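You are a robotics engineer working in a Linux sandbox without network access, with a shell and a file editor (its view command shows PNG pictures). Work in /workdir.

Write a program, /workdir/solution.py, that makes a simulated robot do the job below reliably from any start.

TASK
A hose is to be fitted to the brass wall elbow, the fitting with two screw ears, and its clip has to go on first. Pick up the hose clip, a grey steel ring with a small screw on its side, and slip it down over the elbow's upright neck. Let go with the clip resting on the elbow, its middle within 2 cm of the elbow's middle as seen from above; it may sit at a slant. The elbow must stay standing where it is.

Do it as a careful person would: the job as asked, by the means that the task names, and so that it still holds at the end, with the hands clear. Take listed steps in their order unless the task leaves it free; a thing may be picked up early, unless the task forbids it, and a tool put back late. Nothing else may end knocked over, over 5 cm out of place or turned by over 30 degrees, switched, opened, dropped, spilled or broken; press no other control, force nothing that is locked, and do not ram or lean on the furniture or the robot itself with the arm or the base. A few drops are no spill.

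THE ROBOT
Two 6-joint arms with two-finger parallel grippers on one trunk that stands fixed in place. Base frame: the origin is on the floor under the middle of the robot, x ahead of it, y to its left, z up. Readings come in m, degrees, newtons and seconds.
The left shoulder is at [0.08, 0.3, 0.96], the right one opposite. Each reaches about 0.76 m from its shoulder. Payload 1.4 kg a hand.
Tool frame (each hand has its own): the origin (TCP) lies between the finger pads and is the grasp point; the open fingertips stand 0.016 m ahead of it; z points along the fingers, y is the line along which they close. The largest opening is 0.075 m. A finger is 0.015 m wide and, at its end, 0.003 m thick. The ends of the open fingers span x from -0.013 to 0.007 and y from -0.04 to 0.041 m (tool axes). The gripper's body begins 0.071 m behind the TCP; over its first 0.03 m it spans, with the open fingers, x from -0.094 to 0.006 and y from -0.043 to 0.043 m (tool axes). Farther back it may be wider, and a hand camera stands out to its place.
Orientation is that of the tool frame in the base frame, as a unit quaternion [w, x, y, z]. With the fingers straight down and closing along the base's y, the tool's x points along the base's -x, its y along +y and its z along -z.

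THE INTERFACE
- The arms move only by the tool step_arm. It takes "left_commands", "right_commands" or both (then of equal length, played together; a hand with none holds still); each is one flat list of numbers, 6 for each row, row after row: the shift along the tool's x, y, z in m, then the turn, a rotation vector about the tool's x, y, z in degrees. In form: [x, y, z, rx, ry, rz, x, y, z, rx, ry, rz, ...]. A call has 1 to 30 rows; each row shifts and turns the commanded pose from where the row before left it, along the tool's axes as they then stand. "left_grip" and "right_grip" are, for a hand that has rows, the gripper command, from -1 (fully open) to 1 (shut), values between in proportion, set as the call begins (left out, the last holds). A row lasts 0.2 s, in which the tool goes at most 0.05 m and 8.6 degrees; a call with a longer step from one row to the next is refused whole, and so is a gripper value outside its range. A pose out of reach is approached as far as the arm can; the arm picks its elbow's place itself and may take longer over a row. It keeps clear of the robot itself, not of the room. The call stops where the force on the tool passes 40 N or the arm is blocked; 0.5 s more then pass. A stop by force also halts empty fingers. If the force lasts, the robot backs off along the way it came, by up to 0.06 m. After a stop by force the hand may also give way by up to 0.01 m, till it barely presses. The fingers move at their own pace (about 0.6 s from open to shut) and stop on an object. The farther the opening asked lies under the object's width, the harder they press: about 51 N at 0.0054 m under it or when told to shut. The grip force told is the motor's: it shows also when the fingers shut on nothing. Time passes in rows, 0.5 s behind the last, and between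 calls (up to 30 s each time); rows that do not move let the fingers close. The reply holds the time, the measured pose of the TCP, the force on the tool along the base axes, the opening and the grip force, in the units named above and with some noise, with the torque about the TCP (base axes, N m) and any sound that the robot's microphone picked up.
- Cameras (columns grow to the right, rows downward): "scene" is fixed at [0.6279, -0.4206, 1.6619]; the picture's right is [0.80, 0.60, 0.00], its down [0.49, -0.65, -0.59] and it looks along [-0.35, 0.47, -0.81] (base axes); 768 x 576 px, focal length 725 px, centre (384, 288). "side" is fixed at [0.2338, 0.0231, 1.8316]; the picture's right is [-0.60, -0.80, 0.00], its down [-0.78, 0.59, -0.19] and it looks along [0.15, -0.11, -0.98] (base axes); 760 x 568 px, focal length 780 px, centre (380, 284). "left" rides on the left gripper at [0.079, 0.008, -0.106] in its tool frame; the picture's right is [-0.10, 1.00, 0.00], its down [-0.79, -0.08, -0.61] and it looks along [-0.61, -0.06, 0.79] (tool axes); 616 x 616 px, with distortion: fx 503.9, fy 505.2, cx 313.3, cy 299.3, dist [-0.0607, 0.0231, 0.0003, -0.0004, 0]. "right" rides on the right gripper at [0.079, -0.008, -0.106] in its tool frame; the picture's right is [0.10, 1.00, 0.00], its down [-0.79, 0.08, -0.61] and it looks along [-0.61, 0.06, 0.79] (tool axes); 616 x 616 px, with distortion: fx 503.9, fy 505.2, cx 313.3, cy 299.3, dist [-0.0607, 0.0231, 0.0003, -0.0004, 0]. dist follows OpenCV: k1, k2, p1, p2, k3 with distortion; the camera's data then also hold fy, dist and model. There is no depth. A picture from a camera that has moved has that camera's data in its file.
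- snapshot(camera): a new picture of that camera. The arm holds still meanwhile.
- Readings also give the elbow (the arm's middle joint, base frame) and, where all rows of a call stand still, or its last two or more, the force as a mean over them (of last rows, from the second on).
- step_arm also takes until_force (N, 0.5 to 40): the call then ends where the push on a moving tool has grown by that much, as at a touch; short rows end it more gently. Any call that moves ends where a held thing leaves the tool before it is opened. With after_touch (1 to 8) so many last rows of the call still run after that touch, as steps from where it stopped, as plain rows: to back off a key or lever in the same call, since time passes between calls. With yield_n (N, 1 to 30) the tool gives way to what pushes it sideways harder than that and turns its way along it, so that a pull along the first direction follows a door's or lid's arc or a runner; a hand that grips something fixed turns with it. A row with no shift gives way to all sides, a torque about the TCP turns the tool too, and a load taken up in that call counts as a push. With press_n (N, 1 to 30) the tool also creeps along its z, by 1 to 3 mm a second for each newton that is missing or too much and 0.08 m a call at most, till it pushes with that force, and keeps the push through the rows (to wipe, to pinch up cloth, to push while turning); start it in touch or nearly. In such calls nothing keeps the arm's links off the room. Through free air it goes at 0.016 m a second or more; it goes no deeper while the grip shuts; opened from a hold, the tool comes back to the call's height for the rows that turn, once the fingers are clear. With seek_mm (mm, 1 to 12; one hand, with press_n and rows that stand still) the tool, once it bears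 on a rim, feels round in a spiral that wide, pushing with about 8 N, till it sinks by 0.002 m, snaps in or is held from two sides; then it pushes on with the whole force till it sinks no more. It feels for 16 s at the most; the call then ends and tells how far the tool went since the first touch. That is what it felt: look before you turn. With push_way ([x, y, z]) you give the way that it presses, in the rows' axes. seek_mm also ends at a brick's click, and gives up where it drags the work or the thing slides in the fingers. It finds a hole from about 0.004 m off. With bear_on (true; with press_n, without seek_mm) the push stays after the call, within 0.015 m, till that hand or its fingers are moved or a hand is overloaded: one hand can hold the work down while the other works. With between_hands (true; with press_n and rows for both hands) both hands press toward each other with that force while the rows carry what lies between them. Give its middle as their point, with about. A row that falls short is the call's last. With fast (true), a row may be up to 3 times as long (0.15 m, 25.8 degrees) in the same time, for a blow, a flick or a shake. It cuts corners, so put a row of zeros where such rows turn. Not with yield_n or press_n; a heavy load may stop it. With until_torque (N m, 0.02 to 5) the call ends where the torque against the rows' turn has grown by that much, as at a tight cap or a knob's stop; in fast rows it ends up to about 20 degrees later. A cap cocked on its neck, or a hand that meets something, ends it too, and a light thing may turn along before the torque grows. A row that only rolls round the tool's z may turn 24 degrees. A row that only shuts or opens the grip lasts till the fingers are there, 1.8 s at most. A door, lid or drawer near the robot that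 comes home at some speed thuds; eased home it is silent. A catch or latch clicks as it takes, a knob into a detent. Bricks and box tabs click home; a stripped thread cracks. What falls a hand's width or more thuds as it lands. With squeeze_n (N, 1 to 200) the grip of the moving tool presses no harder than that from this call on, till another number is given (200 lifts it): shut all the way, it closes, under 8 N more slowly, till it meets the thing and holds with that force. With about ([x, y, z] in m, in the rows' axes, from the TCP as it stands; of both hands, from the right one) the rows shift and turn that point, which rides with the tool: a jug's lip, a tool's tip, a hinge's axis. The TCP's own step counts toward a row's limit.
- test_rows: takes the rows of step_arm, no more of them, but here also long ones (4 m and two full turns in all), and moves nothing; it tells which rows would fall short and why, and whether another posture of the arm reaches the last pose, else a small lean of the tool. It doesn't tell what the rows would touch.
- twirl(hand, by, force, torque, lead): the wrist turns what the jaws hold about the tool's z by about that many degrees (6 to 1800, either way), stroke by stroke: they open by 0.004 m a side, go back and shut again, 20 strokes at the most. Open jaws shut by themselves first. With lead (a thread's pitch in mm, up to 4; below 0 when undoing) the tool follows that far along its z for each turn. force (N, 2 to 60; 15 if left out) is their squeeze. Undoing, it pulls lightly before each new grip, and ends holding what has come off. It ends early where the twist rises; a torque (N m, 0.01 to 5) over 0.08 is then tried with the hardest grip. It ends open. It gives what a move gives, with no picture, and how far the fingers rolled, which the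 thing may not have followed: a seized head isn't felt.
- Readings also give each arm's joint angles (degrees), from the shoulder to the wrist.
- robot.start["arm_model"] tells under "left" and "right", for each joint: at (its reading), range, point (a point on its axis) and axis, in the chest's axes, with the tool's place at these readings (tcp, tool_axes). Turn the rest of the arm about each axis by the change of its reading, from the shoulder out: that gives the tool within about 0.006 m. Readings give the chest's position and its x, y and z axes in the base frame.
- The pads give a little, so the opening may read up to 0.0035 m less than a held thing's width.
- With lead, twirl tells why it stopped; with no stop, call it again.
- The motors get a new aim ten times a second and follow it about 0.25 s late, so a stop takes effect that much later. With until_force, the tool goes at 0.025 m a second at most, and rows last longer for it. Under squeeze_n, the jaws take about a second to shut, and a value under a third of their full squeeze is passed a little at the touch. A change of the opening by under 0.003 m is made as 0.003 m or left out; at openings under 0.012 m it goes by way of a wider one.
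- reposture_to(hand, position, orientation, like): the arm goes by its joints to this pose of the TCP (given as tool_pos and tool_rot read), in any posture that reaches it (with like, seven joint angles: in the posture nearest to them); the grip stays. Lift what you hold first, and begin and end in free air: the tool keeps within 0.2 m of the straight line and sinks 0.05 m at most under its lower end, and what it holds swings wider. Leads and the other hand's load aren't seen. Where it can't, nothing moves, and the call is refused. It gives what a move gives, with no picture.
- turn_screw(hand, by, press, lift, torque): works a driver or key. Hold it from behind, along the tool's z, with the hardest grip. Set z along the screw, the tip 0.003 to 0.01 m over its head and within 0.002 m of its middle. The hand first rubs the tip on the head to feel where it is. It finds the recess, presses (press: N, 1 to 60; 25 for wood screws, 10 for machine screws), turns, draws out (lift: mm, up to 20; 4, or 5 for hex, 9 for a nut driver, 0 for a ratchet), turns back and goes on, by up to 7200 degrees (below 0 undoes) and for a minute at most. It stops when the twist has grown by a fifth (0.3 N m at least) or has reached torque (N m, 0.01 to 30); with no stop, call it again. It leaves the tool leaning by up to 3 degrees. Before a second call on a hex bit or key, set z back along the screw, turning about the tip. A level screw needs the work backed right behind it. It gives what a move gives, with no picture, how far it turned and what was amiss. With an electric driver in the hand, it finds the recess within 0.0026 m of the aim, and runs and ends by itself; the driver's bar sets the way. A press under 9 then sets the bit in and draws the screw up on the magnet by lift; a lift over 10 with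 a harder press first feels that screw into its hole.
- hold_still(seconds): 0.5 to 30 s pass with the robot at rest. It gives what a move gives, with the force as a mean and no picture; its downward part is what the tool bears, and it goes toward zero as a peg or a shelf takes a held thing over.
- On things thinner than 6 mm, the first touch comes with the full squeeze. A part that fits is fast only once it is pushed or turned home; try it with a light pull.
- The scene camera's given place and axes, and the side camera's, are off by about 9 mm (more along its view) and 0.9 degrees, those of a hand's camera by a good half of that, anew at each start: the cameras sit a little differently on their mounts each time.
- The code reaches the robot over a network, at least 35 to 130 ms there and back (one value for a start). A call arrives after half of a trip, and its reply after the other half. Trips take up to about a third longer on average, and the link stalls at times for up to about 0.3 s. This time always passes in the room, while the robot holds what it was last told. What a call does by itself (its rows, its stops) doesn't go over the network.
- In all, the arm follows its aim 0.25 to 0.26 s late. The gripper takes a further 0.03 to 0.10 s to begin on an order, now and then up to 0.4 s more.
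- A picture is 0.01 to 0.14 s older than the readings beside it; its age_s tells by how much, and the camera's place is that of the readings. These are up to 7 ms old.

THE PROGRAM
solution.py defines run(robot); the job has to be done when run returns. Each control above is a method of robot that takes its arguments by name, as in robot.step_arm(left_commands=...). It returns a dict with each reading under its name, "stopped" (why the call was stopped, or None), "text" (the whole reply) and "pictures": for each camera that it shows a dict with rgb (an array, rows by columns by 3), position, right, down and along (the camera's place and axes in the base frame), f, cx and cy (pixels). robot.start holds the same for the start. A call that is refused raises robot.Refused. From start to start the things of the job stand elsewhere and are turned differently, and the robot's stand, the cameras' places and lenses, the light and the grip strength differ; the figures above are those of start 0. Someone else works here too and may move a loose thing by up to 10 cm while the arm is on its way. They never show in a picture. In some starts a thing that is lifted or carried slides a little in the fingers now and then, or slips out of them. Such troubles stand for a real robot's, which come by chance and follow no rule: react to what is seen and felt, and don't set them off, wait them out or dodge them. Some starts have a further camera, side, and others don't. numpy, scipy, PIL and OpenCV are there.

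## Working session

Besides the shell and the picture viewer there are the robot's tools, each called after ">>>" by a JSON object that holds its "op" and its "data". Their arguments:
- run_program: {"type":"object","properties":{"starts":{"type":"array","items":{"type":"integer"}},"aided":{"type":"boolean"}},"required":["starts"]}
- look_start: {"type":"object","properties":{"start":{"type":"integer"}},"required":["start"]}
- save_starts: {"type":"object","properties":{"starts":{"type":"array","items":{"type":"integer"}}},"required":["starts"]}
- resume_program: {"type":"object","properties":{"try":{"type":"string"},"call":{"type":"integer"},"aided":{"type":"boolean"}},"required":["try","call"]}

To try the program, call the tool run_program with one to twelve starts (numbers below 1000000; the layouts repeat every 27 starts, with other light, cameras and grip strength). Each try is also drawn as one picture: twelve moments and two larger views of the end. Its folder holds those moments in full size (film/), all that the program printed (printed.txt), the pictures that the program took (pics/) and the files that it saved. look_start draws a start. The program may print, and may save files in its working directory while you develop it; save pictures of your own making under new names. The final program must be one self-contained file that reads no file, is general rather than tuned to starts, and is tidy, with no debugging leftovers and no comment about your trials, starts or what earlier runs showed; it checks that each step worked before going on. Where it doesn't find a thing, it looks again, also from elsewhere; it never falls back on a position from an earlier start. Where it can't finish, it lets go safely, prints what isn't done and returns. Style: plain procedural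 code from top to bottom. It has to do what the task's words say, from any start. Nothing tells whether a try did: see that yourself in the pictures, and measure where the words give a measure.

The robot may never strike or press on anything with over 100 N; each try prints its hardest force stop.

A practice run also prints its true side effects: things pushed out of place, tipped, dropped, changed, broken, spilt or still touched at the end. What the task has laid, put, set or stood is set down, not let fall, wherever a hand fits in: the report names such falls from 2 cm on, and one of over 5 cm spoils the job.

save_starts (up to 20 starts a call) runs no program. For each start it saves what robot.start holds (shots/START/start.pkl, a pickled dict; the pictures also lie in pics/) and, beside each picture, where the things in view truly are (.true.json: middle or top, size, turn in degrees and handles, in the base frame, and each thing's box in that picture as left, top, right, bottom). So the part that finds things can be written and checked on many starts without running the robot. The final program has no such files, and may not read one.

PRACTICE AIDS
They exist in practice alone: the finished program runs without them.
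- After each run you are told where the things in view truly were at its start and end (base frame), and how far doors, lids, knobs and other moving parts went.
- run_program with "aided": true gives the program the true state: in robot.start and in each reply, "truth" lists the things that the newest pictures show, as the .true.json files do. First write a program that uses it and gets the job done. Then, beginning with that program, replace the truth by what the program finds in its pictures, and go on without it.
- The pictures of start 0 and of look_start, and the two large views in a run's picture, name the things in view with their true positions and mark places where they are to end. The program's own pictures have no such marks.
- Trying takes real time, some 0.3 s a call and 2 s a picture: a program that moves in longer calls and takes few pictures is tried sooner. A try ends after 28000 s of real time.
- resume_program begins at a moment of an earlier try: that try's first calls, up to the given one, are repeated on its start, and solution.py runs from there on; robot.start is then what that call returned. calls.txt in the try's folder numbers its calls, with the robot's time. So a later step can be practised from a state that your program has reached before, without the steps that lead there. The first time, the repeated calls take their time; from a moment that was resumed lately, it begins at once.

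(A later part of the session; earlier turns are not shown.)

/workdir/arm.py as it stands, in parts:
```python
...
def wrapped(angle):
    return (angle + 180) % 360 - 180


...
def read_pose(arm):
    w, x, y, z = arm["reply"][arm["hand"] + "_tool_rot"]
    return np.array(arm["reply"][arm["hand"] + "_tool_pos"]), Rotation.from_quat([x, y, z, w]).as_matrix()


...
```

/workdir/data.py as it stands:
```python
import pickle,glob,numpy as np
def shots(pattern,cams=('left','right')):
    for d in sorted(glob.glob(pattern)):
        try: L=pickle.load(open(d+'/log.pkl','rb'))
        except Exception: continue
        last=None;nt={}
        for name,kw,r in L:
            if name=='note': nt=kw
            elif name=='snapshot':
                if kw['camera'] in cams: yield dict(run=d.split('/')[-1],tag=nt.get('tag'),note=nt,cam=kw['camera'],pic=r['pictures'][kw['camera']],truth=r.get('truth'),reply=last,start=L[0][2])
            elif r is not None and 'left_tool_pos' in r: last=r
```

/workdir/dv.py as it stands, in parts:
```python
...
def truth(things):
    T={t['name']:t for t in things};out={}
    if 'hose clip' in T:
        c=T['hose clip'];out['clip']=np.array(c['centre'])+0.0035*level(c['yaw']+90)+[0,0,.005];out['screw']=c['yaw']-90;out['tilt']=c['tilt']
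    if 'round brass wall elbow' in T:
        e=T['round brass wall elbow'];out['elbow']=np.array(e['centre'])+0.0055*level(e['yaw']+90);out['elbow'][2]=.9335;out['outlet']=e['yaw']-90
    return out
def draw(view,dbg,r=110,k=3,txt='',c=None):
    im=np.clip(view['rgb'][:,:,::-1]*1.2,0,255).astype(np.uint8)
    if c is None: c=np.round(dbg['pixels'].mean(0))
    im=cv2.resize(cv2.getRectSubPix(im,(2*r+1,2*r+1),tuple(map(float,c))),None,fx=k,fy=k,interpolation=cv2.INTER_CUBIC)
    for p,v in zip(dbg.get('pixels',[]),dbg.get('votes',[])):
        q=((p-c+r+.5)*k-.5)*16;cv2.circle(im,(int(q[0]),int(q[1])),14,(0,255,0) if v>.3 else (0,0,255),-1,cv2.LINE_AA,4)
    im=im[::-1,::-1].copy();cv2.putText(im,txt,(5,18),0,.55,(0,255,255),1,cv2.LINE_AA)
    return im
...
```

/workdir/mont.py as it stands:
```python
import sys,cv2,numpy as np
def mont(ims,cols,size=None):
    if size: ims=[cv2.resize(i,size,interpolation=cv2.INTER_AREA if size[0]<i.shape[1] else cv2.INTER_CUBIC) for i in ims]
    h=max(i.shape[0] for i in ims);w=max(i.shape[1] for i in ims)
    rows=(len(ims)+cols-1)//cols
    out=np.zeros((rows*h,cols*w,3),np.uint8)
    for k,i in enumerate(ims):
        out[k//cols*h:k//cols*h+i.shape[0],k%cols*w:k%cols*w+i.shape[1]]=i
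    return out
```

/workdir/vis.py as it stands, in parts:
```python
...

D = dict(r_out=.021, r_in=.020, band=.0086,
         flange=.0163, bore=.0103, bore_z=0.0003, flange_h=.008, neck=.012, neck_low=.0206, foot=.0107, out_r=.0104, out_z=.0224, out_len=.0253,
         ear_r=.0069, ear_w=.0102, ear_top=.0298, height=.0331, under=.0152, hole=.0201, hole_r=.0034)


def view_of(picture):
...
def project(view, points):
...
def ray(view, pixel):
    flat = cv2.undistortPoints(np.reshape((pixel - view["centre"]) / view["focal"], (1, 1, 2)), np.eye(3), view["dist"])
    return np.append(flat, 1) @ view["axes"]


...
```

```bash
cd /workdir && python - <<'E'
import re
s=open('vis.py').read()
s=re.sub(r'D = dict\(.*?\)\n','''D = dict(r_out=.021, r_in=.020, band=.0086,
         flange=.0162, bore=.0102, bore_z=-0.0003, flange_h=.0075, neck=.0121, neck_low=.0195, foot=.0109, out_r=.0105, out_z=.023, out_len=.0254,
         ear_r=.0069, ear_w=.0103, ear_top=.0303, height=.0335, under=.0157, hole=.0201, hole_r=.0034)
''',s,count=1,flags=re.S)
open('vis.py','w').write(s)
E
cat > t3.py <<'E'
from dv import *
import pickle
S=[s for s in shots('runs/008_start*') if s['tag']=='clip' and 'clip' in truth(s['truth'])]
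ims=[]
for s in S[::2]:
    v=view_of(s['pic']);T=truth(s['truth'])
    c=project(v,T['clip']-[0,0,.005])
    ims.append(draw(v,{},r=130,k=1.5,c=c,txt='%d'%wrapped(T['screw']-s['note']['heading'])))
cv2.imwrite('v/m1.jpg',mont(ims[:25],5))
cv2.imwrite('v/m2.jpg',mont([s['pic']['rgb'][::-1,::-1,::-1].copy() for s in S[3::10]],3))
E
OMP_NUM_THREADS=1 python t3.py
```

```text
(no output)
```

View /workdir/v/m1.jpg

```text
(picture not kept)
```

View /workdir/v/m2.jpg

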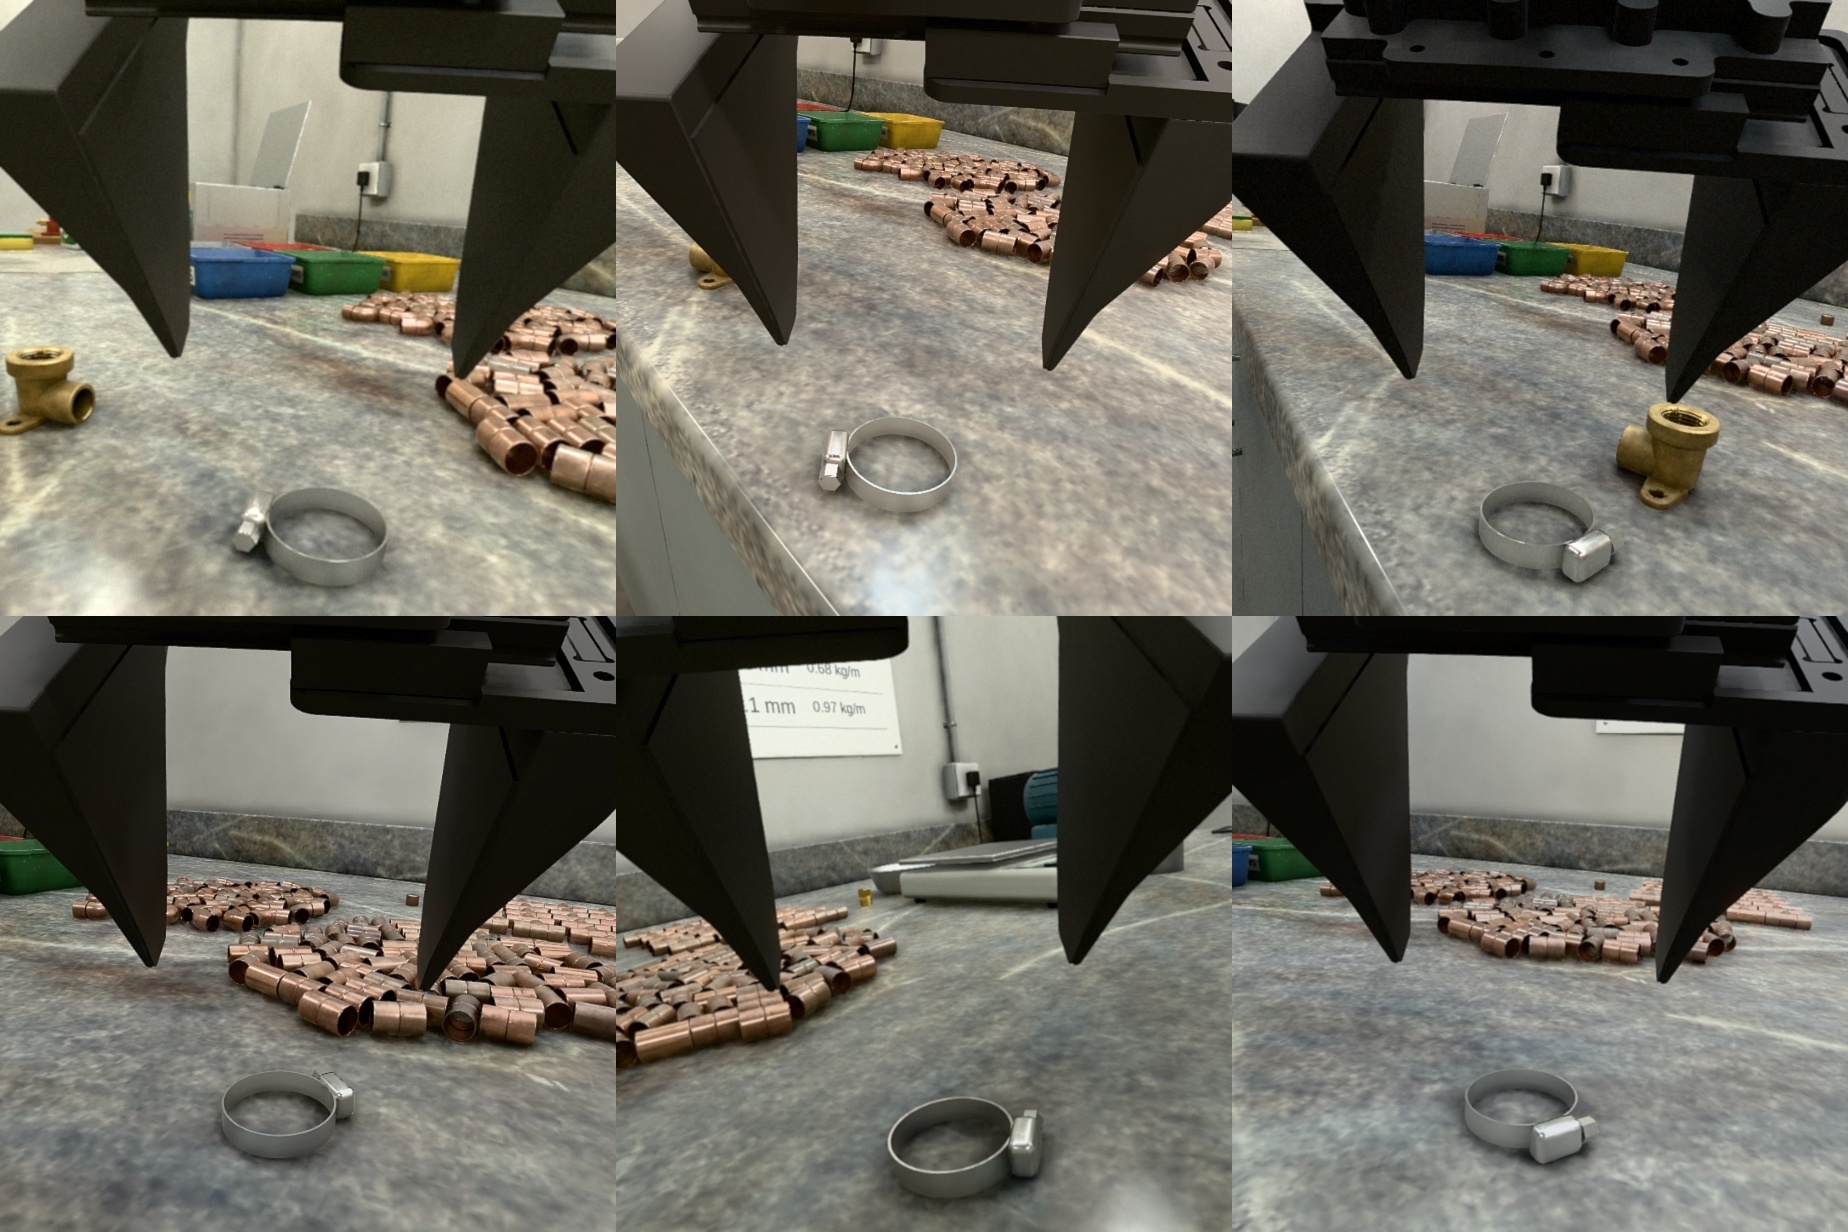

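```bash
cd /workdir && cat > t4.py <<'E'
from dv import *
# finger silhouettes: aligned crops + model overlay
from vis import *
runs={}
for pat in('runs/008_start*','runs/007_start*'):
  for s in shots(pat):
    if s['tag'] in('clip','elbow','far','look1','look2'): runs.setdefault((s['run'],s['cam']),[]).append(s)
out=[];ims=[]
for (run,cam),S in runs.items():
    if len(S)<3: continue
    G=np.max([view_of(s['pic'])['grey'] for s in S],0);s=S[0];v=view_of(s['pic'])
    arm={'hand':cam,'reply':s['reply']};p,A=read_pose(arm)
    tips=[]
    for sg in(-1,1):
        e=project(v,p+A@[.006,sg*.038,.016]);x0,y0=(e-45).astype(int)
        m=(G[y0:y0+110,x0:x0+90]<75).astype(np.uint8);n,lab=cv2.connectedComponents(m)
        k=np.bincount(lab[-1][lab[-1]>0]).argmax();ys,xs=np.nonzero(lab==k);t=np.array([xs[ys<=ys.min()+1].mean()+x0,ys.min()+y0-.5]);tips.append(t)
    r=[A.T@ray(v,t) for t in tips];eye=A.T@(v['eye']-p)
    # intersect with z=.016
    P=[eye+q*(.016-eye[2])/q[2] for q in r]
    out.append(np.r_[(P[0]+P[1])/2*1e3,(P[1]-P[0])*1e3]);print(run,cam,len(S),np.round(out[-1],1),np.round(eye*1e3,1),s['reply'][cam+'_grip_width'])
    ims.append((cam,G,tips,v,p,A))
out=np.array(out);print(out.mean(0),out.std(0))
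import pickle;pickle.dump(ims,open('v/fing.pkl','wb'))
E
OMP_NUM_THREADS=1 python t4.py
```

```text
008_start123 left 10 [ 5.8  3.2 16.   0.5 75.9  0. ] [  79.5    8.3 -107.4] 0.075
008_start123 right 4 [ 2.8 -4.6 16.   0.7 83.3  0. ] [  79.7   -8.1 -107.6] 0.075
008_start127 right 21 [-0.4  2.6 16.  -1.1 79.3 -0. ] [  79.5   -7.2 -107.6] 0.0751
008_start128 right 21 [10.7 -1.8 16.  -0.5 74.3  0. ] [  79.7   -7.5 -107.7] 0.0749
008_start130 right 21 [ 1.8  4.  16.  -0.3 80.1  0. ] [  79.3   -8.6 -107.2] 0.0751
008_start133 left 21 [ 0.8 -1.7 16.   0.6 89.3  0. ] [  79.5    8.  -107.6] 0.0749
008_start135 left 10 [ 5.7 -2.9 16.  -1.1 84.6  0. ] [  79.3    7.9 -106.8] 0.075
008_start135 right 10 [-0.3  1.5 16.   0.4 78.7  0. ] [  79.5   -8.  -107.2] 0.075
007_start108 right 3 [ 5.2 -0.6 16.   0.1 76.4  0. ] [  80.    -7.3 -107.4] 0.0751
007_start109 left 3 [ 7.1 -6.8 16.   1.  79.8 -0. ] [  78.7    8.2 -106.9] 0.075
007_start110 left 3 [-3.3  7.  16.   0.  80.2  0. ] [  79.4    8.1 -107.2] 0.075
007_start111 left 3 [ 8.3  0.3 16.   0.7 77.4  0. ] [  79.4    7.7 -107. ] 0.0749
007_start112 right 3 [ 7.7 -7.5 16.   0.4 81.   0. ] [  79.    -8.6 -106.6] 0.0751
007_start113 right 3 [ 1.5  1.9 16.   0.4 76.1  0. ] [  78.9   -8.9 -107.3] 0.0751
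007_start114 right 3 [-5.2  1.1 16.   0.6 78.4  0. ] [  78.6   -6.7 -106.9] 0.075
007_start115 right 3 [ 2.3 -1.2 16.   0.2 74.   0. ] [  79.    -8.5 -107.2] 0.075
007_start116 right 3 [ 3.2  7.1 16.   0.2 82.1  0. ] [  79.2   -8.6 -107.4] 0.0751
007_start117 left 3 [ 4.2  0.4 16.  -0.1 77.1  0. ] [  79.3    7.3 -106.7] 0.0751
007_start118 right 3 [ 7.5  1.3 16.  -0.4 80.4  0. ] [  79.7   -8.8 -107. ] 0.0751
007_start119 right 3 [ 9.4 -5.4 16.   0.4 83.2  0. ] [  78.4   -8.5 -106.5] 0.075
[ 3.73484657e+00 -1.06060852e-01  1.60000000e+01  1.28277922e-01
  7.95818083e+01  2.08166817e-15] [4.09307544e+00 3.93108353e+00 4.20362751e-15 5.73223913e-01
 3.63631710e+00 7.94192708e-15]
```

```bash
cd /workdir && cat > t5.py <<'E'
from dv import *
import pickle
L=pickle.load(open('runs/003_start0/log.pkl','rb'))
print(type(L),len(L))
last=None;ims=[]
for e in L:
    d=[x for x in e if isinstance(x,dict)] if isinstance(e,(tuple,list)) else [e]
    for r in d:
        if 'left_grip_width' in r: last=r
        if r.get('pictures') and last:
            for c,p in r['pictures'].items():
                if c in('left','right'):
                    print(e[0] if isinstance(e,(tuple,list)) else '',c,last[c+'_grip_width'],last[c+'_tool_pos']);ims.append((c,p,last))
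pickle.dump(ims,open('v/op.pkl','wb'))
E
OMP_NUM_THREADS=1 python t5.py
```

```text
<class 'list'> 13
```

```bash
cd /workdir && python - <<'E'
import pickle
L=pickle.load(open('runs/003_start0/log.pkl','rb'))
for e in L: print([ (type(x).__name__, list(x)[:6] if isinstance(x,dict) else x) for x in e] if not isinstance(e,dict) else list(e))
E
ls runs/003_start0 runs/003_start0/pics
```

```text
[('str', 'clip0.18'), ('str', 'right'), ('dict', ['stopped', 'text', 'taken', 'truth', 'pictures'])]
[('str', 'clip0.12'), ('str', 'right'), ('dict', ['stopped', 'text', 'taken', 'truth', 'pictures'])]
[('str', 'clip0.08'), ('str', 'right'), ('dict', ['stopped', 'text', 'taken', 'truth', 'pictures'])]
[('str', 'clip0.05'), ('str', 'right'), ('dict', ['stopped', 'text', 'taken', 'truth', 'pictures'])]
[('str', 'clip0.03'), ('str', 'right'), ('dict', ['stopped', 'text', 'taken', 'truth', 'pictures'])]
[('str', 'g-0.5'), ('str', 'right'), ('dict', ['stopped', 'text', 'taken', 'truth', 'pictures'])]
[('str', 'g0'), ('str', 'right'), ('dict', ['stopped', 'text', 'taken', 'truth', 'pictures'])]
[('str', 'g0.5'), ('str', 'right'), ('dict', ['stopped', 'text', 'taken', 'truth', 'pictures'])]
[('str', 'g1'), ('str', 'right'), ('dict', ['stopped', 'text', 'taken', 'truth', 'pictures'])]
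[('str', 'g-1'), ('str', 'right'), ('dict', ['stopped', 'text', 'taken', 'truth', 'pictures'])]
[('str', 'elbow0.14'), ('str', 'right'), ('dict', ['stopped', 'text', 'taken', 'truth', 'pictures'])]
[('str', 'elbow0.1'), ('str', 'right'), ('dict', ['stopped', 'text', 'taken', 'truth', 'pictures'])]
[('str', 'elbow0.07'), ('str', 'right'), ('dict', ['stopped', 'text', 'taken', 'truth', 'pictures'])]
runs/003_start0:
calls.txt
film
film.png
log.pkl
pics
printed.txt
solution.py

runs/003_start0/pics:
000_left.json
000_left.png
000_right.json
000_right.png
000_scene.json
000_scene.png
000_side.json
000_side.png
007_right.json
007_right.png
011_right.json
011_right.png
016_right.json
016_right.png
020_right.json
020_right.png
025_right.json
025_right.png
027_right.json
027_right.png
029_right.json
029_right.png
031_right.json
031_right.png
034_right.json
034_right.png
036_right.json
036_right.png
042_right.json
042_right.png
046_right.json
046_right.png
051_right.json
051_right.png
```

```bash
cd /workdir && grep -n -i "width\|opening" runs/003_start0/calls.txt runs/003_start0/printed.txt | head; cat > t5.py <<'E'
from dv import *
import pickle
L=pickle.load(open('runs/003_start0/log.pkl','rb'))
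ims=[]
for tag,c,r in L[4:10]:
    v=view_of(r['pictures'][c]);ims.append(np.clip(v['rgb'][::-1,::-1,::-1][200:440,100:520]*1.5,0,255).astype(np.uint8))
cv2.imwrite('v/m1.jpg',cv2.resize(mont(ims,2),None,fx=2,fy=2,interpolation=cv2.INTER_CUBIC))
E
OMP_NUM_THREADS=1 python t5.py; sed -n 22,36p runs/003_start0/calls.txt | cut -c1-200
```

```text
runs/003_start0/printed.txt:9:left_grip_width: 0.075
runs/003_start0/printed.txt:17:right_grip_width: 0.075
22 17.6 s snapshot
23 18.6 s step_arm
24 18.6 s snapshot
25 19.6 s step_arm
26 19.7 s snapshot
27 20.7 s step_arm
28 20.7 s snapshot
29 21.7 s step_arm
30 21.8 s snapshot
31 23.0 s step_arm
32 23.0 s snapshot
33 24.2 s step_arm
34 26.2 s step_arm
35 27.1 s step_arm
36 27.9 s step_arm
```

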